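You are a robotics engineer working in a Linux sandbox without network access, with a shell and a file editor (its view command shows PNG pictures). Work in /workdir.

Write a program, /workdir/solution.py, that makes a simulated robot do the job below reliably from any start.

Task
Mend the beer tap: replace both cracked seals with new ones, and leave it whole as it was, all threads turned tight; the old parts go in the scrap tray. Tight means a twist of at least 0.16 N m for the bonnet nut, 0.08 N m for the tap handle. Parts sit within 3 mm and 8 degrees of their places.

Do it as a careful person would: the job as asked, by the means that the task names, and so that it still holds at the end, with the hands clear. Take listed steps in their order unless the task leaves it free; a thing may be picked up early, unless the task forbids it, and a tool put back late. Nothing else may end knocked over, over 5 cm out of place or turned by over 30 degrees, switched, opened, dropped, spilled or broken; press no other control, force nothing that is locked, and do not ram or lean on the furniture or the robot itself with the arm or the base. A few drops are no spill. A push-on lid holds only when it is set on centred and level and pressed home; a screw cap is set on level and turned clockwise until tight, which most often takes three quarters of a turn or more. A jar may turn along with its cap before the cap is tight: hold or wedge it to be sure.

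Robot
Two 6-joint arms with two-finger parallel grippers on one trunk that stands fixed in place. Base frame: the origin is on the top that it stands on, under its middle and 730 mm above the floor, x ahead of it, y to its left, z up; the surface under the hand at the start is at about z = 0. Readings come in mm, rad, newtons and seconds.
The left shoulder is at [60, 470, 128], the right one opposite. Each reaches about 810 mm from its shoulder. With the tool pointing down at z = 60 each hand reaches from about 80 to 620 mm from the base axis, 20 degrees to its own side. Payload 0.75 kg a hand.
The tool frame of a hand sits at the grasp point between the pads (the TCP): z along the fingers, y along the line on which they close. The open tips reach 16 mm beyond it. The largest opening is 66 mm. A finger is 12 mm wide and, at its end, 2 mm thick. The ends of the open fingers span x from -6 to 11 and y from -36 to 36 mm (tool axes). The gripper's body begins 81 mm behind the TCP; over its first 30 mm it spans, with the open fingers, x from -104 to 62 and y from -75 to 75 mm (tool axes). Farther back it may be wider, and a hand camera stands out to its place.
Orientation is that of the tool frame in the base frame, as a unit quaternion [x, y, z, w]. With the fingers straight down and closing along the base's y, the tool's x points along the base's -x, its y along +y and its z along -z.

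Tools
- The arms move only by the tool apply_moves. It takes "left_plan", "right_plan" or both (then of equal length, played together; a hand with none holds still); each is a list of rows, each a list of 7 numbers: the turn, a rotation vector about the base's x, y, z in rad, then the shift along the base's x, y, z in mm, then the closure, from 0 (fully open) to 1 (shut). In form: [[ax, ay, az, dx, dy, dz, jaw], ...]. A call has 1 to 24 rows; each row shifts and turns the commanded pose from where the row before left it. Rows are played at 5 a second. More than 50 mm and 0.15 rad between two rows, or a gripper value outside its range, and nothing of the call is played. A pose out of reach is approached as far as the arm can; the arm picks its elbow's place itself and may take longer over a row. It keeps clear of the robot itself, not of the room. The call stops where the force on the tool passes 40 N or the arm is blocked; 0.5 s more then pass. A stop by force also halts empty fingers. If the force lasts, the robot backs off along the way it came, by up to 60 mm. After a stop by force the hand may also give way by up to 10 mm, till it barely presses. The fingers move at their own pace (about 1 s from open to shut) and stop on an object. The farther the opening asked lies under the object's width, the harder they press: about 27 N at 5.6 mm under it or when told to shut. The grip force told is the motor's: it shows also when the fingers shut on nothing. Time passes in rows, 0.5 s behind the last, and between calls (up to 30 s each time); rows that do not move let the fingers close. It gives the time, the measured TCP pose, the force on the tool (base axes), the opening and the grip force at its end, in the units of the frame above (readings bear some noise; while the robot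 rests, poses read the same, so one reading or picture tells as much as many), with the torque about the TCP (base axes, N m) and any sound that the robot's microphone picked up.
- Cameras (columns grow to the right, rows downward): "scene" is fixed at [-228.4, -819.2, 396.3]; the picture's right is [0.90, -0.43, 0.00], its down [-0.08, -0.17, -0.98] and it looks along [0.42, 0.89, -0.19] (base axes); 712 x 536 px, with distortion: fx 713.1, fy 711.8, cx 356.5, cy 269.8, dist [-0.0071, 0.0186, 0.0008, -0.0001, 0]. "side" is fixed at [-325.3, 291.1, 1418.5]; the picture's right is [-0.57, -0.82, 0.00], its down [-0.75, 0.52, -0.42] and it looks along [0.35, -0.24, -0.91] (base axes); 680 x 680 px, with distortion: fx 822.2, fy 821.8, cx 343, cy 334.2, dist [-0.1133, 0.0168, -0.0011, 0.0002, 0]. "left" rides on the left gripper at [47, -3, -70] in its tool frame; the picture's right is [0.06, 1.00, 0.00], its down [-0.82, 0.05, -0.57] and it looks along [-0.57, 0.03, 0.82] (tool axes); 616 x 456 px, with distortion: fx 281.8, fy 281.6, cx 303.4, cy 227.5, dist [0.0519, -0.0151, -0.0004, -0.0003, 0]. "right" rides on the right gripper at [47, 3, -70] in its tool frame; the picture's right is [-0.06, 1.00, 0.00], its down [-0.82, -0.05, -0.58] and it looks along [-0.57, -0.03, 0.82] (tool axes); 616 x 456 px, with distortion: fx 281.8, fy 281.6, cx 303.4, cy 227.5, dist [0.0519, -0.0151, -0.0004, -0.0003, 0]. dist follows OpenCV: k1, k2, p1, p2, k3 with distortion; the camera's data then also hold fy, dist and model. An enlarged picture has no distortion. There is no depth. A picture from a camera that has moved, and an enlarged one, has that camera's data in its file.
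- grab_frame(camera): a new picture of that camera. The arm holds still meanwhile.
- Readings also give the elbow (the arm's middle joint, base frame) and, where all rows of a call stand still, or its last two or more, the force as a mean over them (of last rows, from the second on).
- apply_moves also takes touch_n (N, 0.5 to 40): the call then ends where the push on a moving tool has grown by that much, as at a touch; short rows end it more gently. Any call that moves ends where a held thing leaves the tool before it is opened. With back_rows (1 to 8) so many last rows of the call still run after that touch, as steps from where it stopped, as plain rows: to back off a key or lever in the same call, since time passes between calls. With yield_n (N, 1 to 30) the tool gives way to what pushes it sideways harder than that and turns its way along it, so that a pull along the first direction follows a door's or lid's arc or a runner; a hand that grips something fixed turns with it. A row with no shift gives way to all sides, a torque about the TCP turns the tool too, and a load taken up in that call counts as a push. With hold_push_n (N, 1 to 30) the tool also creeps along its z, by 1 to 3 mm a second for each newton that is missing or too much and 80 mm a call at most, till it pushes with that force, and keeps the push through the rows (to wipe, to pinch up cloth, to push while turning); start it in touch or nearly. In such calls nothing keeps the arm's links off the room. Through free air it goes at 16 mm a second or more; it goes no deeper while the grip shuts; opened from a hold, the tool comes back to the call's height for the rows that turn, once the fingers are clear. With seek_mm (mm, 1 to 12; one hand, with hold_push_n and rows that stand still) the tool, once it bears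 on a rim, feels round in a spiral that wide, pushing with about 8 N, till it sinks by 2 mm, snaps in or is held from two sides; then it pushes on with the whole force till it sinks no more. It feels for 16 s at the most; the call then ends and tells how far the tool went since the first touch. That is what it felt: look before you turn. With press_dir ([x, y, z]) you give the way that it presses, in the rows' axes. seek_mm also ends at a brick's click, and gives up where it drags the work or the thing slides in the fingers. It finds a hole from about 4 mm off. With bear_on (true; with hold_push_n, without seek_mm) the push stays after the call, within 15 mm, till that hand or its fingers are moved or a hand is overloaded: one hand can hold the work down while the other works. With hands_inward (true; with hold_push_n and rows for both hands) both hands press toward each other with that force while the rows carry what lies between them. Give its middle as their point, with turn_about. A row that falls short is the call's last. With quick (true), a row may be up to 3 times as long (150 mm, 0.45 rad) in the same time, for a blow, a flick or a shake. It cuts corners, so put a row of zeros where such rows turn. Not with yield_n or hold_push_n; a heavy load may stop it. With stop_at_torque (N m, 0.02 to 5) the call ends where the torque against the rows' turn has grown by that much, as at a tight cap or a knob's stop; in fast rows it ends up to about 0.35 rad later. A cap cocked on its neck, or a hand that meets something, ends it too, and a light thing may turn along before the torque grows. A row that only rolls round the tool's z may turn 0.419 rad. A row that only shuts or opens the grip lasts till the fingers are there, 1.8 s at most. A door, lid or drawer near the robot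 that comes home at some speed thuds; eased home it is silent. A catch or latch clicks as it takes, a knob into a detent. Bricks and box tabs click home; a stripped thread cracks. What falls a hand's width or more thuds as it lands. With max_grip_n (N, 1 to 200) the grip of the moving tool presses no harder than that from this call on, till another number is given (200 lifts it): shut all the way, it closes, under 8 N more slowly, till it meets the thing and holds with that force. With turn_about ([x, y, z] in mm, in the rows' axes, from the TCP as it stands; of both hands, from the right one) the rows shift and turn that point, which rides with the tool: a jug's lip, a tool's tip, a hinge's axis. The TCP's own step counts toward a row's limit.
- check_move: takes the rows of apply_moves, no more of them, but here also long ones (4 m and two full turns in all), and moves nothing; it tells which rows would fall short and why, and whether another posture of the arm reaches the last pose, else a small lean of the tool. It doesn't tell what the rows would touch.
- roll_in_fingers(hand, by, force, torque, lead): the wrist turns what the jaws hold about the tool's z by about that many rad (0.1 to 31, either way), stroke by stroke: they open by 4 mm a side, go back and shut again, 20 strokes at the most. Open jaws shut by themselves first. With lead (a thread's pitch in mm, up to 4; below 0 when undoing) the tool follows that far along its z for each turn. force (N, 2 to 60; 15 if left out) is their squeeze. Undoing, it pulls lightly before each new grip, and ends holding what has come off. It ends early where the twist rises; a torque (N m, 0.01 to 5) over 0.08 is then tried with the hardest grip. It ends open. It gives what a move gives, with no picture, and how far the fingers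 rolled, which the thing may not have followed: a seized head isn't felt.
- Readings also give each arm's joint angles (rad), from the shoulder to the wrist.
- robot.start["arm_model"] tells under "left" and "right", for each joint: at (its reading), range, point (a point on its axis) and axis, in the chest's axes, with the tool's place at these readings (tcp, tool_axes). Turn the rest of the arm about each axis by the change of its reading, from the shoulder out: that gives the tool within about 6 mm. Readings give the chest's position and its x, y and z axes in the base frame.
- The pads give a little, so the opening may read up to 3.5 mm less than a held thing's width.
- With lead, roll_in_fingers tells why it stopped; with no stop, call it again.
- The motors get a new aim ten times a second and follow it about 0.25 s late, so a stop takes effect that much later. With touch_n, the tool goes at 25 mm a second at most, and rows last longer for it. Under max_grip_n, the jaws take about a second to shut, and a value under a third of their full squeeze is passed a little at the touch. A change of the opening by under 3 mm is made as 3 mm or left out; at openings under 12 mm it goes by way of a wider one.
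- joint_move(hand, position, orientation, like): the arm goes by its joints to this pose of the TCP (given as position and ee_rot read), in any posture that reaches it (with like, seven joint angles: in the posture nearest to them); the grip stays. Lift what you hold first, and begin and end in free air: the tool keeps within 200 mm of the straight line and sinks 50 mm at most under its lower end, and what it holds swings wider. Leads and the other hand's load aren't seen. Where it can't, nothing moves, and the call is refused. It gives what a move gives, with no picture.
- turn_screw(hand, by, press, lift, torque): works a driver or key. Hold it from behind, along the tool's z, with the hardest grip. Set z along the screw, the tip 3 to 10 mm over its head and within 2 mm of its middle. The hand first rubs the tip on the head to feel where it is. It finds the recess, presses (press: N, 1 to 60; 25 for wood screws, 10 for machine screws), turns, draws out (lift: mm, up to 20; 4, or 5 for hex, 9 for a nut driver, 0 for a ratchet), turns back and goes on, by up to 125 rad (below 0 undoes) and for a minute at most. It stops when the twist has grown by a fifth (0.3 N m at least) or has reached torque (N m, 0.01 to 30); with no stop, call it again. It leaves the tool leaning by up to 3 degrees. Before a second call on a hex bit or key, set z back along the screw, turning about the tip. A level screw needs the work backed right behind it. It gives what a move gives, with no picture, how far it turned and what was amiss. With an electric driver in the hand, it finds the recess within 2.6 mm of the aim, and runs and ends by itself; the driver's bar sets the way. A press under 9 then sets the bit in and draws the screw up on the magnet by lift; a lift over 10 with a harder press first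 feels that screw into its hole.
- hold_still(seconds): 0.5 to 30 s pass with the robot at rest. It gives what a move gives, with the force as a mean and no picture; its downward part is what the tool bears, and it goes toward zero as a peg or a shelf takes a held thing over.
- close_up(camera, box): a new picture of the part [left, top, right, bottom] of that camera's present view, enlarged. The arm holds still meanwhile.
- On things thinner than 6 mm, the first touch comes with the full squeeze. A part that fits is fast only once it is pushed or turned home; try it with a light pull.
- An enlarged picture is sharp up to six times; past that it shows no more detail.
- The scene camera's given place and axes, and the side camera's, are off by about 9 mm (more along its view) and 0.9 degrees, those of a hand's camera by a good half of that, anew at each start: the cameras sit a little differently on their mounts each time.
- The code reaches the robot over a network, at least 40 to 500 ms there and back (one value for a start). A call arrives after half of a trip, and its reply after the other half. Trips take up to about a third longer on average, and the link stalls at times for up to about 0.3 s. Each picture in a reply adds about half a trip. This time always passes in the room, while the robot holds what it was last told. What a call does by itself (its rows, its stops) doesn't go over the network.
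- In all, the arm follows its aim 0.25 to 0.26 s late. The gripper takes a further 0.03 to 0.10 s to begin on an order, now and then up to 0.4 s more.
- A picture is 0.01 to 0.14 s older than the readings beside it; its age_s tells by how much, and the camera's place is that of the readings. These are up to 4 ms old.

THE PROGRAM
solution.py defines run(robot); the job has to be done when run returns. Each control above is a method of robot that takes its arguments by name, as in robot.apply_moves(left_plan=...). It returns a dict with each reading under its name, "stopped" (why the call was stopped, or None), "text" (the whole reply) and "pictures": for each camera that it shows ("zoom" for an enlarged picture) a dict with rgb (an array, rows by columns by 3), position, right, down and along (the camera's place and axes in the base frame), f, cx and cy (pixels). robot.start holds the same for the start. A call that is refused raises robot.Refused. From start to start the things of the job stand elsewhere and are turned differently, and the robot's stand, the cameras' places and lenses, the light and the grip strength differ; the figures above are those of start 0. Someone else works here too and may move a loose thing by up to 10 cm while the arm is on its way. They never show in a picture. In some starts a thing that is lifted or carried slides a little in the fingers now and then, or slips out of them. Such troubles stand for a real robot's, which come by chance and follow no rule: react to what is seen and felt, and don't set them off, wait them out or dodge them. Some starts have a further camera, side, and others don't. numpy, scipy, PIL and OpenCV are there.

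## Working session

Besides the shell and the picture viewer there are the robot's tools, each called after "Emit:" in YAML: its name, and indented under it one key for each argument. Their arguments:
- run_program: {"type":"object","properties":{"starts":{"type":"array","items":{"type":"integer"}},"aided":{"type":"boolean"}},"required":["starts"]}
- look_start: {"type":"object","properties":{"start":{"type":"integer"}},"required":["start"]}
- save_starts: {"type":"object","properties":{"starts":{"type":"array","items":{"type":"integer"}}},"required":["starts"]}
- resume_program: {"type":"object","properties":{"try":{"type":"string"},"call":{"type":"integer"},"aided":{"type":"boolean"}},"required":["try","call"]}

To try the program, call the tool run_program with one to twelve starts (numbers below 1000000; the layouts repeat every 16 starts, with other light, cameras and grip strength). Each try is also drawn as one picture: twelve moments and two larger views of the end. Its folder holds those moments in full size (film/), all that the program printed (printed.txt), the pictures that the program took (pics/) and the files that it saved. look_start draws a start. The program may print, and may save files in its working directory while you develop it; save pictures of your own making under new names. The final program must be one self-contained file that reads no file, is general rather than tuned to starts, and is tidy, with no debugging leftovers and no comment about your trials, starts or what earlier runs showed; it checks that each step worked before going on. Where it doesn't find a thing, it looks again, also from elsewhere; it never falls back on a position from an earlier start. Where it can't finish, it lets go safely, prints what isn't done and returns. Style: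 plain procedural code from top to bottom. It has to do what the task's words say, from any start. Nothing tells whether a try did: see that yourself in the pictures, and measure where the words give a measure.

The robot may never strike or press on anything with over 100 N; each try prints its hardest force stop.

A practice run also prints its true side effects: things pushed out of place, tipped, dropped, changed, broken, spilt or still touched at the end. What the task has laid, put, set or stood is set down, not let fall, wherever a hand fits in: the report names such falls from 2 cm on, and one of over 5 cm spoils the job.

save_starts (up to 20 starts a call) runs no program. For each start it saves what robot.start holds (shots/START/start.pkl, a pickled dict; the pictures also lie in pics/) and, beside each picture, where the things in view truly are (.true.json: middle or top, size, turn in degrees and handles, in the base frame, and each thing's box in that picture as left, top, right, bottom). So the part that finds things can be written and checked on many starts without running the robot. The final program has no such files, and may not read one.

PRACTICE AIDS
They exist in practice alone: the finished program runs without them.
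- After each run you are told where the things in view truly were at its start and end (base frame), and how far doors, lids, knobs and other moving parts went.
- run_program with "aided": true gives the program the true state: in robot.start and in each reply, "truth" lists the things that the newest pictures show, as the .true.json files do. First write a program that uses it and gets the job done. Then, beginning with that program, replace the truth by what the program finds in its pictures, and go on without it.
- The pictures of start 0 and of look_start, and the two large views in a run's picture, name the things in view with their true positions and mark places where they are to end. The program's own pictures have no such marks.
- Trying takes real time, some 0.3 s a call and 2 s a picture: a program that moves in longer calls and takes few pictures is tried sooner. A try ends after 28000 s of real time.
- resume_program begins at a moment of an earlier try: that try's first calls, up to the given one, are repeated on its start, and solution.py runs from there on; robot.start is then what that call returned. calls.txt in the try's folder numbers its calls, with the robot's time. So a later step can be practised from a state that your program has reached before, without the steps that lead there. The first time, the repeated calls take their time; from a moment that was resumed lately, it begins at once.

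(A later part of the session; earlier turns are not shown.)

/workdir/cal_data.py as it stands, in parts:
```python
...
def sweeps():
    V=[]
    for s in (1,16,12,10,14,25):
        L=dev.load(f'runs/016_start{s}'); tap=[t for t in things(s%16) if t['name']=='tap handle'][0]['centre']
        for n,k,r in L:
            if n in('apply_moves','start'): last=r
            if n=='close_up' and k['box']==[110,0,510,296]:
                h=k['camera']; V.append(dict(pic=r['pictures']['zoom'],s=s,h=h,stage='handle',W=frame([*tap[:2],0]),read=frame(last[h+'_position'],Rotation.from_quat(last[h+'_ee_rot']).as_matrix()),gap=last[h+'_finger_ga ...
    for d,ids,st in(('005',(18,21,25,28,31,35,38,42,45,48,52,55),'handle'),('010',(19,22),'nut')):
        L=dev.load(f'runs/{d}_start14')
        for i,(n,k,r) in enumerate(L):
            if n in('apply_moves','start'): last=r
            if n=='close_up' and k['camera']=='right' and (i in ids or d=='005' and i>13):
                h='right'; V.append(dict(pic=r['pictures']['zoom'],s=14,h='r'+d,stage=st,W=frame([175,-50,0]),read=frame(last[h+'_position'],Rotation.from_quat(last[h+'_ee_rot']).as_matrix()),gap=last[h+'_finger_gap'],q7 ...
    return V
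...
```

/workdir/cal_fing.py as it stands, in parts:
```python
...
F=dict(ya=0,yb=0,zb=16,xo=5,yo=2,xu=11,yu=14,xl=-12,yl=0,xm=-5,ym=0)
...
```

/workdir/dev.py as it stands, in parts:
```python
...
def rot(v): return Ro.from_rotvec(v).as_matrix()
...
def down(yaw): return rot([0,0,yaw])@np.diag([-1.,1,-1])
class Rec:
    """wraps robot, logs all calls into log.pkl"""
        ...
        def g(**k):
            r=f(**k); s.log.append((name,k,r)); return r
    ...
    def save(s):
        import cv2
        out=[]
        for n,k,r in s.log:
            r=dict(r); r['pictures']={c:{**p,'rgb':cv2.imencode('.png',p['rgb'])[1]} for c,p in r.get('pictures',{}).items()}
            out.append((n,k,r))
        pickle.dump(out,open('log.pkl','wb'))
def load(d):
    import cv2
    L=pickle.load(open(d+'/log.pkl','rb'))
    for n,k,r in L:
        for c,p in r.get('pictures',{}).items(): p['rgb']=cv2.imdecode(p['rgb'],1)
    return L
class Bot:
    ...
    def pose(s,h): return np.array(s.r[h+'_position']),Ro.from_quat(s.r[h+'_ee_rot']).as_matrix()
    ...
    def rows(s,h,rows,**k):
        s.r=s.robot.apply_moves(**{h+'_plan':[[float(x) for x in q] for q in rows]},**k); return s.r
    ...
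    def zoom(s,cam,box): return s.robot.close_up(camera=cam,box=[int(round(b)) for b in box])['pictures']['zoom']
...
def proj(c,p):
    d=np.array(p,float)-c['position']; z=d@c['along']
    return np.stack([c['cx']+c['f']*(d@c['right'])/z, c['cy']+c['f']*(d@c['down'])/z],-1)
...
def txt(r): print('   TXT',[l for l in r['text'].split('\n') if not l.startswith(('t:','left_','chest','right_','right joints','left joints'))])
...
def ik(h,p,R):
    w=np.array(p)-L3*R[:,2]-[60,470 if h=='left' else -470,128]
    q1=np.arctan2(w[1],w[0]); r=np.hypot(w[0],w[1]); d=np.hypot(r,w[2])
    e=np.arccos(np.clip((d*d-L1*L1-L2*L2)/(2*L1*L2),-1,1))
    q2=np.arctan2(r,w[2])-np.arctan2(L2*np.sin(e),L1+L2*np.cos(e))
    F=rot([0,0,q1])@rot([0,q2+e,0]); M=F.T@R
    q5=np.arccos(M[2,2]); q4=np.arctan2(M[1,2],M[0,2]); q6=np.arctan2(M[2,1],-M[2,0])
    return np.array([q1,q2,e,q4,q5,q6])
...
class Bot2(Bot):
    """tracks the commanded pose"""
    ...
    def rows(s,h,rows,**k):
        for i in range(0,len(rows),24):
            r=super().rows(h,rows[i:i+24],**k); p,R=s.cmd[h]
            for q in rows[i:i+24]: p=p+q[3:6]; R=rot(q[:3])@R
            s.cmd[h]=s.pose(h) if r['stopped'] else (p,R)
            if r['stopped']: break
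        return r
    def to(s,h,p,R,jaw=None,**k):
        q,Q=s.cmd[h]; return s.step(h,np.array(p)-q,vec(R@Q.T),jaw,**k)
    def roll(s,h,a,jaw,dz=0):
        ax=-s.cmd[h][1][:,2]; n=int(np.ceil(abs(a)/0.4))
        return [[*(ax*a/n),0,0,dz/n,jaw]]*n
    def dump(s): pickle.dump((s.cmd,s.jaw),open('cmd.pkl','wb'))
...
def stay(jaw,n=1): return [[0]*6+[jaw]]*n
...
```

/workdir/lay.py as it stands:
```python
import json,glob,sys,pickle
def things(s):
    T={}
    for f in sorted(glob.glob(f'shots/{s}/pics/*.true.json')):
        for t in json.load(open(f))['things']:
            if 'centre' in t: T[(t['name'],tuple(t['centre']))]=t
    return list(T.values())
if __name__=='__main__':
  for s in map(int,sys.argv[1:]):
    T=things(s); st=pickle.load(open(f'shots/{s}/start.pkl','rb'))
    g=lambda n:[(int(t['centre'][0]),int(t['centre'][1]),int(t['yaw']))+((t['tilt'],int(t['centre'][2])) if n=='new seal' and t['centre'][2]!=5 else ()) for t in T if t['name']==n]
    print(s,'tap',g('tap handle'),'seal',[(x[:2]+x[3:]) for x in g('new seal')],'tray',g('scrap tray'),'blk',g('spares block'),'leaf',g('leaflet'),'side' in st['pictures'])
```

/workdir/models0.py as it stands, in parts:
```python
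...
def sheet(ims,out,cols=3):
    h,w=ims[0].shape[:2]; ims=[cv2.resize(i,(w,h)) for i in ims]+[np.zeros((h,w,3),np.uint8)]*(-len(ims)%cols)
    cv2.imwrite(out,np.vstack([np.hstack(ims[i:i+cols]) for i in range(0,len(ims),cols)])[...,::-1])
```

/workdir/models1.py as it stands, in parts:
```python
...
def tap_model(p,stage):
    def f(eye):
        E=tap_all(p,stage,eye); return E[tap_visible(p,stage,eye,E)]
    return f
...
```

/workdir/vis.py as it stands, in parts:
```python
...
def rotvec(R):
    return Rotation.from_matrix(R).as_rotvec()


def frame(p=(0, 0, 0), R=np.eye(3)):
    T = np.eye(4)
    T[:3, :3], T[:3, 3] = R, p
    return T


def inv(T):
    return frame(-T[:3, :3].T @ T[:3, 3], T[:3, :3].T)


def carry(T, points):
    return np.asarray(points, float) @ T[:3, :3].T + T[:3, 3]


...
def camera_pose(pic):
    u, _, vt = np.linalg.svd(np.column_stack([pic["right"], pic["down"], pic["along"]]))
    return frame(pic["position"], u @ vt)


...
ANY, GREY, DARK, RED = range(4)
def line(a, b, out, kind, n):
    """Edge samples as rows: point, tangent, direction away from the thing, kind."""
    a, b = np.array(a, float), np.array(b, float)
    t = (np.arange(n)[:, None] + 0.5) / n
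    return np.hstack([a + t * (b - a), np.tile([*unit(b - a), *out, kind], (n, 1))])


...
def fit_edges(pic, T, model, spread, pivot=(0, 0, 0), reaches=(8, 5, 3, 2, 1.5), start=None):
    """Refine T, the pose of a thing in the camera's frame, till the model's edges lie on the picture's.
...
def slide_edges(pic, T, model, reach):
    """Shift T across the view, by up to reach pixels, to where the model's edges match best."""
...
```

View /workdir/tmp/m.png

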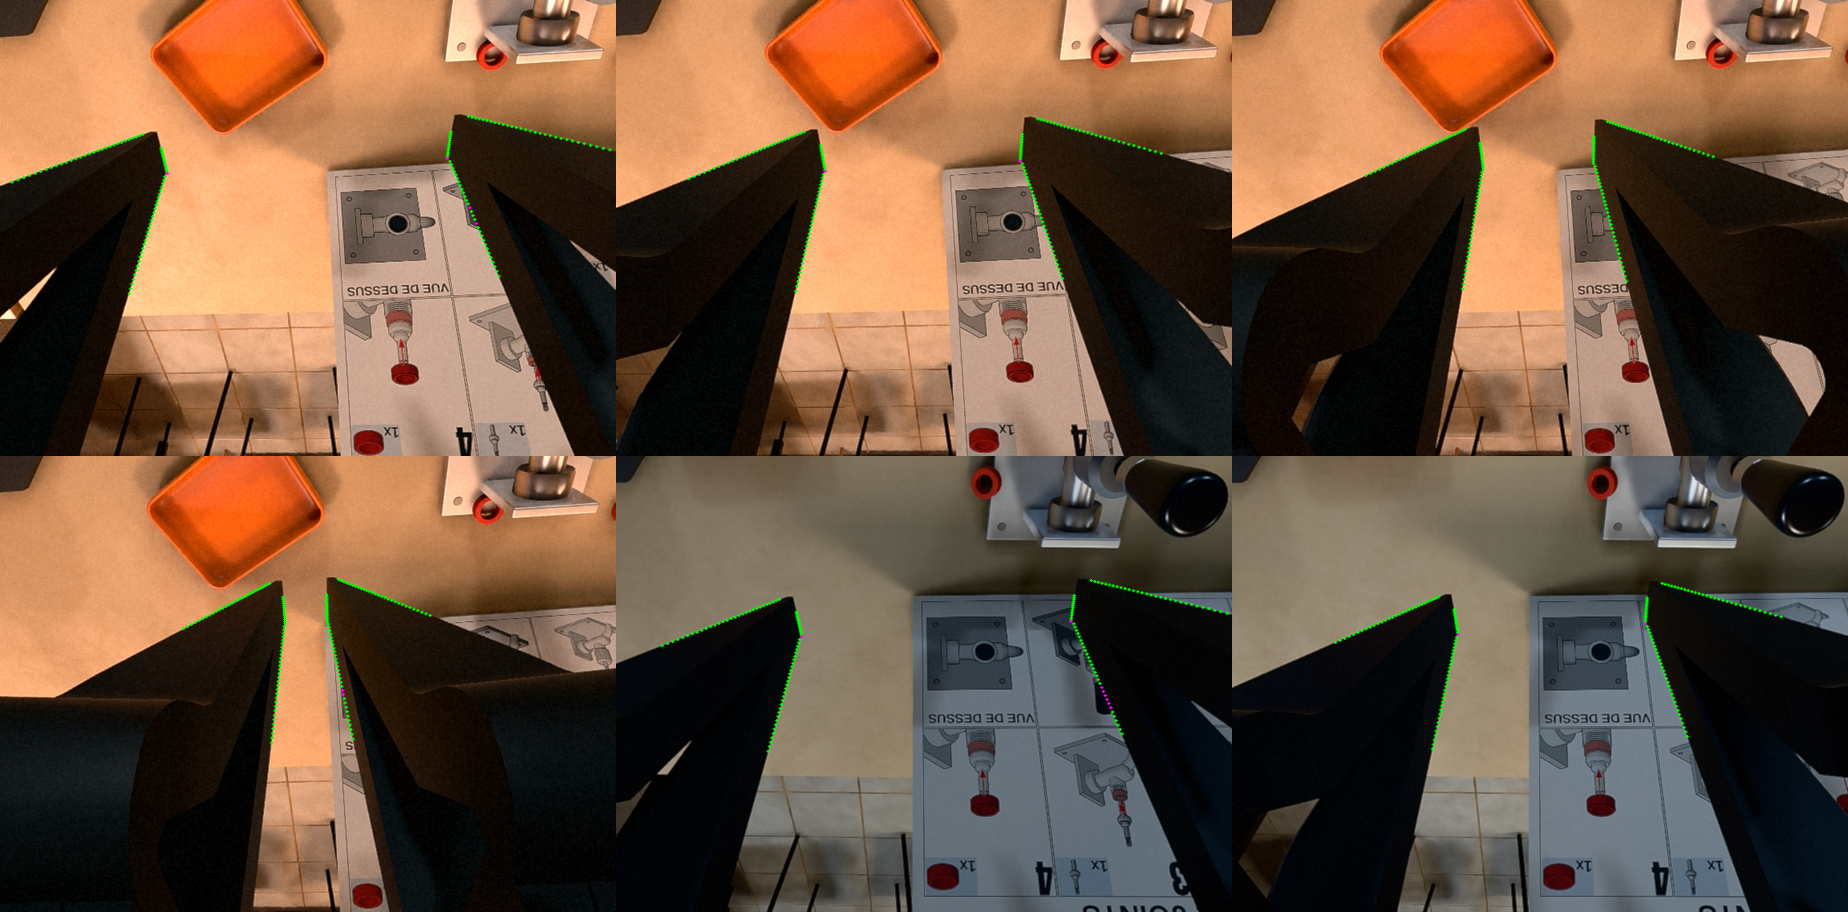

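```bash
cd /workdir
cat > t_he.py <<'E'
from models1 import *
import dev,pickle
np.set_printoptions(precision=2,suppress=True,linewidth=160)
f,Ms=pickle.load(open('tmp/F.pkl','rb'))
def fingers(g):
    E=[]
    for s in(-1,1):
        A,B,O,U,Lw=(np.array([[7.4,-.07,16.05],[-1.96,-.04,15.8],[7.86,1.66,16],[13.8,14.9,-14],[-12.82,2.96,-14]])+Y*g/2)*[1,s,1]
        E+=[line(A+.1*(B-A),B+.1*(A-B),Z,DARK,16),line(O+.04*(U-O),U,X,DARK,30),line(B+.04*(Lw-B),Lw,-s*Y,DARK,30)]
    return np.vstack(E)
if __name__=='__main__':
  R={}
  for s in (1,16,12,10,14,25):
    L=dev.load(f'runs/016_start{s}')
    for n,k,r in L:
        if n in('apply_moves','start'): last=r
        h=k.get('camera')
        if n=='close_up' and k['box'] in([110,90,510,386],[0,0,616,456]) and (s,h) in Ms:
            pic=r['pictures']['zoom']; g=last[h+'_finger_gap']; read=frame(last[h+'_position'],Rotation.from_quat(last[h+'_ee_rot']).as_matrix())
            M0=inv(read)@camera_pose(pic); m=lambda eye:fingers(g)
            T=slide_edges(pic,inv(M0),m,60*pic['f']/440)
            T,q,n=fit_edges(pic,inv(M0),m,[.008]*3+[5]*3,pivot=M0[:3,3],start=T,reaches=(25,16,10,6,4,2,1.5,1.5))
            D=inv(T)@inv(Ms[s,h]); R.setdefault((k['box'][0],round(g,-1)),[]).append([*np.degrees(rotvec(D[:3,:3])),*carry(D,[0,0,10])-[0,0,10],q])
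  for k,v in R.items(): v=np.array(v); print(k,len(v),'mean',v.mean(0),'max',abs(v).max(0)[:6],v[:,6].min())
E
python3 t_he.py; cat > t_E.py <<'E'
from models1 import *
import pickle
np.set_printoptions(precision=2,suppress=True,linewidth=160)
V=pickle.load(open('tmp/V3.pkl','rb')); f,Ms=pickle.load(open('tmp/F.pkl','rb'))
for v in V:
    if v['s']==14 and v['h'][0]=='r':
        true=v['W']@inv(v['T'])@inv(Ms[14,'right']); print(v['h'],v['read'][:3,3],true[:3,3]-v['read'][:3,3],np.degrees(rotvec(true[:3,:3]@v['read'][:3,:3].T)),round(v['q'],2),np.array(v['q7'])[[0,1,3,5,6]])
E
python3 t_E.py
```

```text
(0, 70.0) 20 mean [ 0.02 -0.03  0.   -0.04  0.04  0.14  0.98] max [0.57 0.55 0.43 0.17 0.16 0.4 ] 0.9078947368421053
(110, 70.0) 10 mean [-0.   -0.02 -0.01  0.01 -0.01 -0.04  0.97] max [0.55 0.35 0.37 0.09 0.13 0.17] 0.8958333333333334
(110, 50.0) 10 mean [ 0.01 -0.   -0.    0.01 -0.   -0.02  0.98] max [0.5  0.33 0.46 0.1  0.08 0.11] 0.8881578947368421
(110, 30.0) 10 mean [ 0.02  0.    0.   -0.05  0.    0.13  0.99] max [0.44 0.37 0.57 0.35 0.04 0.73] 0.9736842105263158
(110, 10.0) 10 mean [ 0.04  0.01  0.03 -0.02  0.01  0.09  0.96] max [0.33 0.37 0.55 0.68 0.14 1.47] 0.875
right [176.2 -50.1 250.8] [-3.36 -0.77  1.64] [1.3  1.72 1.38] 0.94 [1.31 0.3  1.09 1.78 2.35]
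right [176.8 -48.1 248.8] [-3.4  -0.53  1.78] [1.36 1.75 1.4 ] 0.9 [1.31 0.3  1.1  1.76 1.57]
right [174.9 -47.8 246.7] [-3.44 -0.87  1.82] [1.28 1.72 1.47] 0.9 [1.31 0.29 1.11 1.75 0.78]
right [174.6 -49.3 247.4] [-3.32 -0.61  1.9 ] [1.4  1.71 1.34] 0.96 [ 1.3   0.29  1.11  1.76 -0.  ]
right [174.2 -50.3 250.8] [-3.54 -0.8   1.71] [1.28 1.69 1.44] 0.95 [ 1.3   0.29  1.1   1.77 -0.79]
right [174.8 -50.9 253.9] [-3.53 -0.69  1.76] [1.29 1.75 1.56] 0.92 [ 1.3   0.3   1.08  1.79 -1.58]
right [175.9 -51.4 254.6] [-3.52 -0.82  1.72] [1.34 1.7  1.37] 0.93 [ 1.3   0.3   1.07  1.8  -2.36]
right [176.8 -48.  246.3] [-3.51 -0.78  1.87] [1.25 1.78 1.39] 0.92 [1.3  0.3  1.11 1.75 1.3 ]
r005 [ 171.2 -153.3  239.2] [-3.67  0.96  2.01] [1.2  1.66 1.26] 0.97 [ 1.23 -0.08  1.62  1.6  -0.33]
r005 [176.6 -78.9 244.5] [-3.39  0.2   1.91] [1.26 1.84 1.39] 0.97 [ 1.28  0.17  1.3   1.67 -0.29]
r005 [175.8 -50.3 251. ] [-3.46 -0.62  2.27] [1.24 1.73 1.24] 0.89 [ 1.3   0.28  1.11  1.75 -1.1 ]
r005 [175.8 -48.8 249.5] [-3.34 -0.53  2.28] [1.29 1.7  1.3 ] 0.93 [ 1.3   0.28  1.12  1.74 -0.7 ]
r005 [174.  -49.7 248. ] [-3.29 -0.8   1.94] [1.32 1.78 1.41] 0.92 [1.31 0.28 1.12 1.75 0.7 ]
r005 [175.  -49.6 247.3] [-3.11 -0.59  2.04] [1.23 1.73 1.4 ] 0.91 [1.31 0.28 1.13 1.74 1.31]
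r005 [ 136.  -110.2  247. ] [-3.43  0.07  1.86] [1.26 1.78 1.24] 0.97 [1.35 0.04 1.46 1.65 0.57]
r005 [ 152.6 -161.5  163.8] [-4.15  1.11  2.65] [1.26 1.7  0.83] 0.93 [ 1.27 -0.1   1.9   1.34 -0.04]
r005 [ 188.6 -145.3  103.6] [-4.28  1.75  2.32] [1.33 1.4  0.29] 0.94 [ 1.19  0.02  1.98  1.09 -0.39]
r005 [ 192.6 -139.9  114. ] [-4.29  0.76  1.2 ] [1.76 1.56 0.45] 0.95 [ 1.21  0.09  1.85  1.25 -0.37]
r005 [ 188.1 -128.9  100.5] [-3.79  1.58  2.28] [1.28 1.38 0.13] 0.93 [ 1.2   0.05  1.95  1.06 -0.37]
r010 [175.7 -50.7 192. ] [-3.84 -0.1   1.88] [1.2  1.75 1.16] 0.98 [1.32 0.27 1.33 1.55 1.34]
r010 [178.4 -48.2 113.1] [-4.31  0.97  2.23] [1.21 1.79 0.8 ] 0.95 [1.31 0.33 1.52 1.32 1.34]
```

```bash
cd /workdir; cat > t_E2.py <<'E'
from models1 import *
import pickle,dev
from scipy.optimize import least_squares
from lay import things
np.set_printoptions(precision=2,suppress=True,linewidth=160)
V=pickle.load(open('tmp/V3.pkl','rb')); f,Ms=pickle.load(open('tmp/F.pkl','rb'))
for v in V: v['h']='right' if v['h'][0]=='r' else 'left'
# add survey views
for s in (1,16,12,10,14,25):
    L=dev.load(f'runs/016_start{s}'); tap=[t for t in things(s%16) if t['name']=='tap handle'][0]['centre']; W=frame([*tap[:2],0])
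    for n,k,r in L:
        if n in('apply_moves','start'): last=r
        h=k.get('camera')
        if n=='close_up' and k['box']==[0,0,616,456] and (s,h) in Ms:
            pic=r['pictures']['zoom']; read=frame(last[h+'_position'],Rotation.from_quat(last[h+'_ee_rot']).as_matrix())
            v=[v for v in V if (v['s'],v['h'])==(s,h)][0]; E=v['W']@inv(v['T'])@inv(Ms[s,h])@inv(v['read'])
            m=tap_model(P,'handle'); T=slide_edges(pic,inv(E@read@Ms[s,h])@W,m,12)
            T,q,n=fit_edges(pic,T,m,[.03]*3+[15]*3,pivot=(0,0,100),reaches=(5,3,2,1.5,1.5))
            if q>.75 and n>300: V.append(dict(s=s,h=h,T=T,W=W,read=read,q=q,survey=1))
for key in sorted(Ms):
    G=[v for v in V if (v['s'],v['h'])==key]; h=key[1]
    for v in G: v['true']=v['W']@inv(v['T'])@inv(Ms[key]); v['j']=dev.ik(h,v['read'][:3,3],v['read'][:3,:3])
    def res(x):
        out=[]
        for v in G:
            p,R=dev.fk(h,v['j']+x[:6]); out.append([*(v['true'][:3,3]-p-x[6:9]),*np.degrees(rotvec(v['true'][:3,:3]@R.T))*4])
        return np.array(out)
    r=least_squares(lambda x:np.r_[res(x).ravel(),x[6:]*.1,x[:6]*10],np.zeros(9),loss='soft_l1'); e=res(r.x)/[1,1,1,4,4,4]
    print(key,len(G),np.degrees(r.x[:6]),r.x[6:])
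    for v,d in zip(G,e):
        if 'survey' in v or key==(14,'right') and abs(v['read'][2,3]-250)>20: print('    ',v['read'][:3,3],d,'raw',v['true'][:3,3]-v['read'][:3,3]-(G[0]['true'][:3,3]-G[0]['read'][:3,3]))
E
python3 t_E2.py
```

```text
(1, 'left') 9 [ 0.11  0.22  0.58 -0.03 -1.76 -0.92] [-5.84  0.63  3.03]
     [119.6 168.9 337.4] [-0.09 -1.06 -0.22  0.21 -0.1   0.03] raw [ 0.01 -1.58  0.36]
(1, 'right') 9 [ 0.23 -0.15  1.55 -1.17  0.13  0.76] [3.21 0.17 4.35]
     [ 119.4 -167.6  334.3] [ 0.1   1.22 -0.31 -0.06 -0.05  0.03] raw [ 0.61  1.38 -0.48]
(10, 'left') 9 [ 0.35 -1.01  2.   -1.16 -1.68  2.96] [-0.58 -0.28  3.12]
     [231.8 167.2 334.4] [ 0.21 -1.04 -0.33  0.07 -0.15  0.11] raw [-0.43 -0.99 -2.11]
(12, 'left') 9 [-0.55 -0.45  1.68  1.22 -1.1  -0.43] [ 2.66 -1.8   4.73]
     [119.3 167.3 330.7] [ 0.3  -0.43 -0.13  0.11  0.    0.11] raw [ 1.83 -1.15 -0.93]
(12, 'right') 7 [-0.06 -0.01  0.01  1.76 -0.88 -4.86] [ 1.29 -1.87 -1.35]
(14, 'left') 9 [ 0.72  0.3  -0.31 -3.32  0.24 -1.13] [ 2.07  3.28 -0.28]
     [228.2 170.6 331. ] [-0.16 -3.43 -0.07  0.39  0.05 -0.24] raw [-1.03 -6.16  0.54]
     [119.7 165.  331.3] [ 0.12 -2.02 -0.43  0.28  0.18 -0.11] raw [-2.13 -3.01  0.33]
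(14, 'right') 22 [-0.61 -0.13 -0.36  2.02 -0.24 -1.7 ] [-1.72 -2.49 -0.97]
     [ 152.6 -161.5  163.8] [ 0.02  0.14  0.8  -0.08  0.07  0.21] raw [-0.79  1.89  1.02]
     [ 188.6 -145.3  103.6] [-1.46  0.47  0.45 -0.06  0.1   0.04] raw [-0.92  2.53  0.68]
     [ 192.6 -139.9  114. ] [-0.89 -0.31 -0.21  0.4  -0.01  0.08] raw [-0.94  1.53 -0.44]
     [ 188.1 -128.9  100.5] [-1.14  0.43  0.34 -0.06  0.09 -0.1 ] raw [-0.44  2.35  0.64]
     [175.7 -50.7 192. ] [-0.33 -0.09  0.14  0.01 -0.04  0.12] raw [-0.49  0.67  0.24]
     [178.4 -48.2 113.1] [-1.22  0.46  0.52  0.02  0.07  0.25] raw [-0.95  1.75  0.59]
     [ 120.8 -168.9  334. ] [ 2.13  1.53 -2.52 -0.05 -0.13 -0.19] raw [ 0.7   1.42 -2.61]
(16, 'left') 9 [ 0.54  0.43 -0.3  -1.38 -1.17  0.8 ] [-5.86  0.26 -0.42]
     [120.3 167.  333.2] [-0.13 -1.45 -0.32  0.2  -0.06 -0.12] raw [-1.19 -2.21  0.99]
(16, 'right') 9 [ 0.16 -1.15  2.71 -0.3  -1.46 -3.92] [2.1  4.04 4.69]
     [ 121.8 -167.5  332.1] [ 0.    0.45 -0.22 -0.03 -0.03 -0.1 ] raw [ 0.27  1.22 -2.06]
(25, 'left') 8 [-0.9   0.28  0.2   0.73  1.12 -0.53] [9.79 2.37 1.88]
     [120.2 167.4 331.4] [ 0.45 -1.17 -0.34  0.1   0.13 -0.26] raw [ 3.28 -1.18  0.93]
```

```bash
cd /workdir
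cat > solution.py <<'E'
import sys; sys.path.insert(0,'/workdir')
from dev import *
def run(robot):
    robot=Rec(robot); B=Bot2(robot); B.v=False
    try: main(robot,B)
    finally: robot.save(); B.dump()
def main(robot,B):
    h='right'; sc=robot.start['pictures']['scene']
    def jm(p,R):
        B.r=robot.joint_move(hand=h,position=list(map(float,p)),orientation=Ro.from_matrix(R).as_quat().tolist()); B.cmd[h]=(np.array(p,float),R); txt(B.r); rep('jm')
    def rep(t): print(t,B.r['t'],B.pose(h)[0],np.round((ik(h,*B.cmd[h])-ik(h,*B.pose(h)))*1000),B.r[h+'_joint angles'][6],B.r[h+'_moment'])
    p=np.array([170,-230,330.]); jm(p,down(0))
    p[2]=150; B.to(h,p,down(0),rest=2); rep('down')
    for i in range(4):
        B.rows(h,B.roll(h,1,0)+stay(0,2)); rep('roll')
    B.rows(h,B.roll(h,-4,0)+stay(0,2)); rep('roll')
    d=p-sc['position']; a=np.arctan2(d[1],d[0])
    u,v=proj(sc,p+[0,0,70]); w=sc['f']*170/np.linalg.norm(d)
    for yaw in (a,a+np.pi/2):
        for j in (0,.55):
            B.to(h,p,down(yaw),jaw=j,rest=3); rep('pic'); B.zoom('scene',[u-w,v-w*.75,u+w,v+w*.75])
    print(robot.start['arm_model']['right'])
    B.to(h,p,down(0),jaw=0,rest=1)
    rs=np.random.RandomState(0)
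    for i in range(40):
        B.to(h,B.cmd[h][0]+rs.randn(3)*(12 if i%2 else 3),down(0),rest=i%3)
E
```

```text
(no output)
```

Emit:
run_program:
  starts: [14]

```text
start 14: the program ran to its end; ended at 68 s after 56 calls; force stops 0; side effects: none; picture: runs/017_start14/film.png
truly, at the start (base frame, mm): new seal middle [255.0, 259.0, 5.0], turned -88.0 degrees; tap lever middle [175.0, -50.0, 109.0], turned -90.0 degrees; new seal middle [227.0, 92.0, 5.0], turned -49.0 degrees; bonnet nut middle [175.0, -50.0, 103.0], turned -90.0 degrees; tap handle middle [175.0, -50.0, 175.0], turned -90.0 degrees; tap scrap top [193.0, -288.0, 4.0], turned -109.0 degrees; leaflet middle [399.0, -127.0, 133.0], turned -88.0 degrees; scrap tray middle [193.0, -288.0, 13.0], turned -109.0 degrees
truly, at the end (base frame, mm): new seal middle [255.0, 259.0, 5.0], turned -88.0 degrees; tap lever middle [175.0, -50.0, 109.0], turned -90.0 degrees; new seal middle [227.0, 92.0, 5.0], turned -49.0 degrees; bonnet nut middle [175.0, -50.0, 103.0], turned -90.0 degrees; tap handle middle [175.0, -50.0, 175.0], turned -90.0 degrees; tap scrap top [193.0, -288.0, 4.0], turned -109.0 degrees; scrap tray middle [193.0, -288.0, 13.0], turned -109.0 degrees; leaflet middle [399.0, -127.0, 133.0], turned -88.0 degrees; spares block middle [116.0, 138.0, 8.0], turned -86.0 degrees
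   TXT []
jm 1.1 [ 173.4 -226.9  325.4] [  4. -16.  -1.   3.   5.   7.] 1.134 [0.2, -0.25, 0.01]
down 3.4 [ 170.1 -233.7  148.6] [  4.   6. -10.   3.  -1.   4.] 1.136 [-0.33, 0.05, 0.02]
roll 5.0 [ 169.3 -233.1  147.2] [  2.   2. -12.   1.   1.   0.] 0.138 [-0.11, -0.09, 0.03]
roll 6.6 [ 169.4 -233.1  147.2] [  2.   2. -12.   1.   1.  -4.] -0.855 [-0.11, -0.03, 0.01]
roll 8.2 [ 169.3 -232.8  146.3] [  2.  -3. -10.   1.   0.   1.] -1.859 [-0.18, 0.01, 0.0]
roll 9.8 [ 169.4 -232.6  145.8] [  1.  -5. -10.   1.   1.  -6.] -2.855 [0.09, -0.13, -0.01]
roll 12.9 [ 168.6 -231.7  145.9] [-2. -6. -9. -0.  1.  6.] 1.136 [0.13, -0.17, 0.04]
pic 14.9 [ 169.4 -232.2  146. ] [ 1. -5. -9.  0.  2. -2.] 0.649 [0.17, -0.2, 0.02]
pic 16.9 [ 169.2 -232.   146.1] [ 2. -6. -8. -2.  0.  1.] 0.648 [0.14, -0.21, -0.02]
pic 20.7 [ 169.7 -231.4  146. ] [ 4. -6. -9. -3.  5.  1.] -0.922 [-0.25, 0.19, -0.06]
pic 22.7 [ 169.7 -231.5  145.9] [ 1. -6. -9.  1.  5. -3.] -0.92 [0.25, 0.03, 0.01]
{'at': [0.86115, 0.03176, 0.0, 1.23604, -0.0007, 1.88705, 0.85783], 'range': [[-3.05433, 3.05433], [-1.81514, 1.22173], [0.0, 0.0], [0.03491, 3.10669], [-3.05433, 3.05433], [-1.8326, 2.19911], [-3.05433, 3.05433]], 'point': [[60.0, -470.0, -48.0], [60.0, -470.0, 0.0], [60.0, -470.0, 0.0], [105.0, -417.6, 298.0], [229.4, -272.8, 357.6], [291.6, -200.4, 387.5], [290.7, -201.5, 282.7]], 'axis': [[0.0, 0.0, 1.0], [-0.7586, 0.6516, 0.0], [0.0, 0.0, 0.0], [-0.7586, 0.6516, 0.0], [0.6219, 0.724, 0.2983], [-0.7584, 0.6518, -0.0008], [-0.0082, -0.0107, -0.9999]], 'slides': [False, False, False, False, False, False, False], 'tcp': [290.0, -202.5, 187.7], 'tool_axes': [[-1.0, -0.0023, 0.0074], [-0.0024, 0.9999, -0.0107], [-0.0074, -0.0107, -0.9999]]}
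```

```bash
cd /workdir; D=$(ls -d runs/*start14 | tail -1); echo $D; head -c 3500 $D/printed.txt; python3 -c "
import dev
from models1 import *
L=dev.load('$D'); ims=[]
for n,k,r in L:
    if n=='apply_moves': last=r
    if n=='close_up':
        p=r['pictures']['zoom']; im=((p['rgb']/255.)**.55*255).astype(np.uint8); d=np.linalg.norm(np.array(last['right_position'])-p['position']); print(d/p['f'],im.shape,last['right_finger_gap'])
        s=20*p['f']/d
        for i in range(40): cv2.line(im,(int(i*s),0),(int(i*s),8),(255,255,0),1); cv2.line(im,(0,int(i*s)),(8,int(i*s)),(255,255,0),1)
        ims.append(im)
sheet(ims,'tmp/m.png',2)
"
```

```text
runs/017_start14
   TXT []
jm 1.1 [ 173.4 -226.9  325.4] [  4. -16.  -1.   3.   5.   7.] 1.134 [0.2, -0.25, 0.01]
down 3.4 [ 170.1 -233.7  148.6] [  4.   6. -10.   3.  -1.   4.] 1.136 [-0.33, 0.05, 0.02]
roll 5.0 [ 169.3 -233.1  147.2] [  2.   2. -12.   1.   1.   0.] 0.138 [-0.11, -0.09, 0.03]
roll 6.6 [ 169.4 -233.1  147.2] [  2.   2. -12.   1.   1.  -4.] -0.855 [-0.11, -0.03, 0.01]
roll 8.2 [ 169.3 -232.8  146.3] [  2.  -3. -10.   1.   0.   1.] -1.859 [-0.18, 0.01, 0.0]
roll 9.8 [ 169.4 -232.6  145.8] [  1.  -5. -10.   1.   1.  -6.] -2.855 [0.09, -0.13, -0.01]
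roll 12.9 [ 168.6 -231.7  145.9] [-2. -6. -9. -0.  1.  6.] 1.136 [0.13, -0.17, 0.04]
pic 14.9 [ 169.4 -232.2  146. ] [ 1. -5. -9.  0.  2. -2.] 0.649 [0.17, -0.2, 0.02]
pic 16.9 [ 169.2 -232.   146.1] [ 2. -6. -8. -2.  0.  1.] 0.648 [0.14, -0.21, -0.02]
pic 20.7 [ 169.7 -231.4  146. ] [ 4. -6. -9. -3.  5.  1.] -0.922 [-0.25, 0.19, -0.06]
pic 22.7 [ 169.7 -231.5  145.9] [ 1. -6. -9.  1.  5. -3.] -0.92 [0.25, 0.03, 0.01]
{'at': [0.86115, 0.03176, 0.0, 1.23604, -0.0007, 1.88705, 0.85783], 'range': [[-3.05433, 3.05433], [-1.81514, 1.22173], [0.0, 0.0], [0.03491, 3.10669], [-3.05433, 3.05433], [-1.8326, 2.19911], [-3.05433, 3.05433]], 'point': [[60.0, -470.0, -48.0], [60.0, -470.0, 0.0], [60.0, -470.0, 0.0], [105.0, -417.6, 298.0], [229.4, -272.8, 357.6], [291.6, -200.4, 387.5], [290.7, -201.5, 282.7]], 'axis': [[0.0, 0.0, 1.0], [-0.7586, 0.6516, 0.0], [0.0, 0.0, 0.0], [-0.7586, 0.6516, 0.0], [0.6219, 0.724, 0.2983], [-0.7584, 0.6518, -0.0008], [-0.0082, -0.0107, -0.9999]], 'slides': [False, False, False, False, False, False, False], 'tcp': [290.0, -202.5, 187.7], 'tool_axes': [[-1.0, -0.0023, 0.0074], [-0.0024, 0.9999, -0.0107], [-0.0074, -0.0107, -0.9999]]}
0.4780486232695623 (539, 712, 3) 66.0
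0.47798231773107447 (539, 712, 3) 30.0
0.4784018858730327 (539, 712, 3) 66.0
0.4783968696718998 (539, 712, 3) 30.0
```

View /workdir/tmp/m.png

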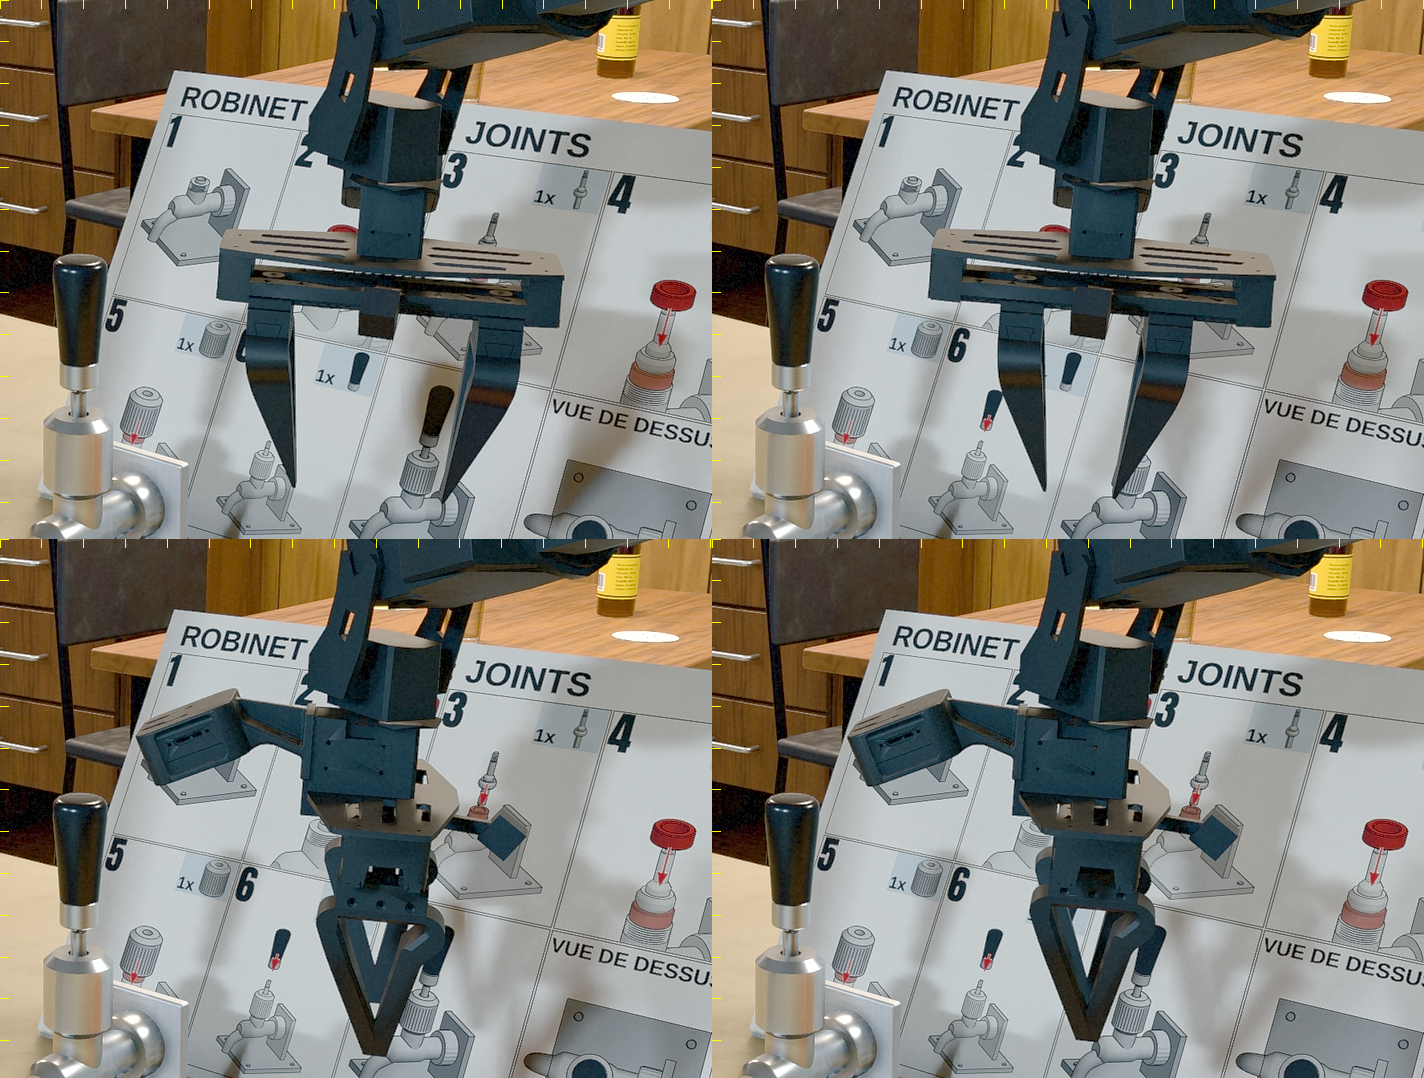

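```bash
cd /workdir
python3 -c "
from dev import *
np.set_printoptions(precision=1)
L=load('runs/017_start14'); h='right'; q0=None
for i,(n,k,r) in enumerate(L):
    if n=='joint_move': p=np.array(k['position']); R=Ro.from_quat(k['orientation']).as_matrix()
    if n=='apply_moves':
        for q in k['right_plan']: p=p+q[3:6]; R=rot(q[:3])@R
        qc=ik(h,p,R); q=ik(h,np.array(r['right_position']),Ro.from_quat(r['right_ee_rot']).as_matrix())
        if i>17: print(len(k['right_plan']),'dcmd',(qc-qc0)*1e3,'dq',(q-q0)*1e3,'e',(qc-q)*1e3)
        q0=q;qc0=qc
" | sed 's/  */ /g'
```

```text
3 dcmd [-48.8 117.2 -74.9 0. -42.4 -48.8] dq [-47.4 114.9 -69.3 -0.9 -41.2 -47.1] e [ -1.1 -4.9 -15.1 1.6 0.3 0.4]
3 dcmd [-9.1 3.4 -2.5 0. -0.9 -9.1] dq [-7.1 4.7 -5.3 -0.1 0.6 -7.1] e [ -3. -6.1 -12.3 1.7 -1.2 -1.6]
1 dcmd [-11.4 -3.9 -56.6 0. 60.4 -11.4] dq [-12.4 -0.3 -55.6 0.8 54.2 -12.7] e [ -2. -9.7 -13.2 0.9 5. -0.3]
2 dcmd [-5.9 3.6 -8.3 0. 4.8 -5.9] dq [-3.1 -1. -9.4 0.2 5.9 -3.2] e [ -4.8 -5.2 -12.1 0.7 3.9 -3. ]
3 dcmd [ 16.9 58.6 -54.9 0. -3.6 16.9] dq [ 8.6 57.8 -53.5 -1.1 1.9 10.9] e [ 3.4 -4.4 -13.5 1.8 -1.6 3. ]
1 dcmd [ -6.4 1. 25.4 0. -26.4 -6.4] dq [ -1.5 1.3 11.3 2.2 -20.5 -2. ] e [-1.5 -4.7 0.5 -0.4 -7.4 -1.4]
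2 dcmd [ -5.3 49.3 -25.3 0. -24. -5.3] dq [ -3.2 51.5 -15.7 -1.5 -25.1 -4.8] e [-3.5 -6.9 -9.1 1.2 -6.3 -1.9]
3 dcmd [-24.2 -1.2 0.9 0. 0.3 -24.2] dq [-23.7 1.2 -2.1 -0.5 0.9 -21.6] e [-4. -9.2 -6.1 1.7 -6.9 -4.5]
1 dcmd [ 32.6 31.4 -98.1 0. 66.7 32.6] dq [ 24.9 26.2 -90.4 1.8 58. 22.3] e [ 3.8 -4. -13.9 -0.1 1.8 5.8]
2 dcmd [ 0.4 5.9 2. 0. -8. 0.4] dq [ 0.6 7.5 -1.8 -2. -2.2 3.1] e [ 3.6 -5.6 -10.1 1.9 -3.9 3.1]
3 dcmd [ 55.9 -48.1 50.3 0. -2.1 55.9] dq [ 51.7 -24.6 33.4 1.1 0.2 49.4] e [ 7.8 -29.2 6.8 0.8 -6.3 9.6]
1 dcmd [ -5.1 16.4 -15.1 0. -1.3 -5.1] dq [-0.4 -0.9 1. 0.9 -1.9 -0.6] e [ 3.1 -11.9 -9.2 -0.1 -5.7 5.1]
2 dcmd [ -7. -25.3 88.4 0. -63.1 -7. ] dq [ -2.3 -13.5 76.4 -1. -61. -2. ] e [ -1.6 -23.7 2.9 0.9 -7.8 0.1]
3 dcmd [21.8 11.1 -7.5 0. -3.7 21.8] dq [14.5 -0.6 0.2 -0.6 -6.7 14.7] e [ 5.6 -12. -4.8 1.5 -4.7 7.1]
1 dcmd [ -5.3 -59.5 34.5 0. 25. -5.3] dq [ -0.8 -45.7 27.1 -0. 18.6 -0.8] e [ 1.1 -25.9 2.5 1.5 1.8 2.6]
2 dcmd [13.1 -5.8 15.7 0. -9.9 13.1] dq [ 9.4 -11.8 20.6 0.3 -4.3 11.3] e [ 4.8 -19.9 -2.3 1.2 -3.7 4.4]
3 dcmd [-22. 3.9 45.5 0. -49.5 -22. ] dq [-16.1 0.1 45.1 0.4 -51.5 -18.2] e [ -1.1 -16.1 -1.9 0.8 -1.7 0.6]
1 dcmd [ 2.1 3.3 -4.3 0. 1. 2.1] dq [-0.1 -0.3 0.3 -0. -0. -0.1] e [ 1.1 -12.5 -6.6 0.8 -0.6 2.9]
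2 dcmd [-21.7 -11.3 27.8 0. -16.5 -21.7] dq [-19.6 -0.3 20.5 -1.4 -14. -17.1] e [ -0.9 -23.5 0.7 2.2 -3.2 -1.7]
3 dcmd [ 4.3 -3. 11.9 0. -9. 4.3] dq [ -2.1 -1.7 13.8 1.8 -11.2 -2.8] e [ 5.5 -24.7 -1.1 0.4 -0.9 5.3]
1 dcmd [ 65.7 -15.7 34.2 0. -18.5 65.7] dq [ 68.6 -17. 32.2 -0. -16. 66.6] e [ 2.7 -23.4 0.9 0.4 -3.5 4.5]
2 dcmd [17.1 1.7 8. 0. -9.7 17.1] dq [17.5 0.1 7.6 -1.5 -8.4 18.1] e [ 2.2 -21.8 1.3 1.9 -4.8 3.4]
3 dcmd [ 9. 24.5 -32.1 0. 7.6 9. ] dq [ 6.7 7.1 -17.1 2.3 -0. 7.8] e [ 4.5 -4.5 -13.6 -0.4 2.9 4.6]
1 dcmd [-15.1 -8.4 4.8 0. 3.6 -15.1] dq [-4.2 0.7 -1.4 -2.5 6.3 -5.2] e [ -6.4 -13.6 -7.4 2.2 0.2 -5.2]
2 dcmd [ 12.4 -31.3 58.6 0. -27.4 12.4] dq [ 1.1 -26.7 52.8 1.2 -23.6 2.6] e [ 4.9 -18.2 -1.6 1. -3.6 4.5]
3 dcmd [ 3.2 4.4 8.1 0. -12.5 3.2] dq [ 6.4 0.5 8.2 -0.2 -13.2 6.5] e [ 1.7 -14.2 -1.8 1.2 -3. 1.2]
1 dcmd [-26.8 58.3 5. 0. -63.3 -26.8] dq [-24.3 47.9 5.5 1.8 -63.4 -27.1] e [-0.8 -3.9 -2.2 -0.6 -2.9 1.5]
2 dcmd [ -6.1 15.9 -31.4 0. 15.5 -6.1] dq [ -5.5 19.5 -21.9 -2.8 7.9 -4.2] e [ -1.4 -7.5 -11.7 2.2 4.8 -0.5]
3 dcmd [-10.8 -59.1 18.6 0. 40.6 -10.8] dq [ -9.8 -46.3 8.7 2.1 42.9 -10.8] e [ -2.5 -20.4 -1.8 0.1 2.4 -0.5]
1 dcmd [ 8.8 8.1 -11.1 0. 2.9 8.8] dq [ 1.4 -0.9 1. 0.1 -0.1 3.4] e [ 4.9 -11.3 -13.9 0. 5.5 4.9]
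2 dcmd [-29.7 15.8 -48.2 0. 32.4 -29.7] dq [-24. 7. -44.3 0.3 31. -26.1] e [ -0.8 -2.5 -17.7 -0.3 6.8 1.4]
3 dcmd [ 7.4 14.8 -17.8 0. 3. 7.4] dq [ 4. 16. -20.3 0.1 4.4 6. ] e [ 2.6 -3.7 -15.2 -0.4 5.5 2.8]
1 dcmd [ 15.6 92.3 -48.8 0. -43.5 15.6] dq [ 13.9 92.1 -50.5 0.6 -32.6 11.6] e [ 4.3 -3.5 -13.5 -0.9 -5.4 6.7]
2 dcmd [ 14. 8.6 2.5 0. -11.1 14. ] dq [ 12.3 12.1 -1.9 0.3 -10.2 14.1] e [ 6.1 -7. -9.1 -1.3 -6.3 6.7]
3 dcmd [-69.3 30.1 -4.1 0. -26. -69.3] dq [-61.8 27.5 -2.6 -1.5 -24.8 -61.1] e [ -1.4 -4.4 -10.6 0.3 -7.4 -1.5]
1 dcmd [ -9. 11.3 -35.3 0. 24. -9. ] dq [ -7.2 10.4 -33.7 -1. 16.2 -8.8] e [ -3.1 -3.5 -12.2 1.3 0.5 -1.7]
2 dcmd [-42.4 -42.6 -30.4 0. 73. -42.4] dq [-44.8 -26.1 -25. 1.9 70.9 -41.7] e [ -0.7 -20. -17.6 -0.6 2.6 -2.5]
3 dcmd [ 5.6 1.7 -12.3 0. 10.6 5.6] dq [ -0.1 -0.1 -14.6 0.3 10.2 -2.1] e [ 4.9 -18.2 -15.3 -0.8 3. 5.2]
1 dcmd [ 15.2 4.4 -44.7 0. 40.3 15.2] dq [ 16.4 -0.4 -42.4 0.7 38.3 16.2] e [ 3.7 -13.4 -17.6 -1.6 5. 4.2]
```

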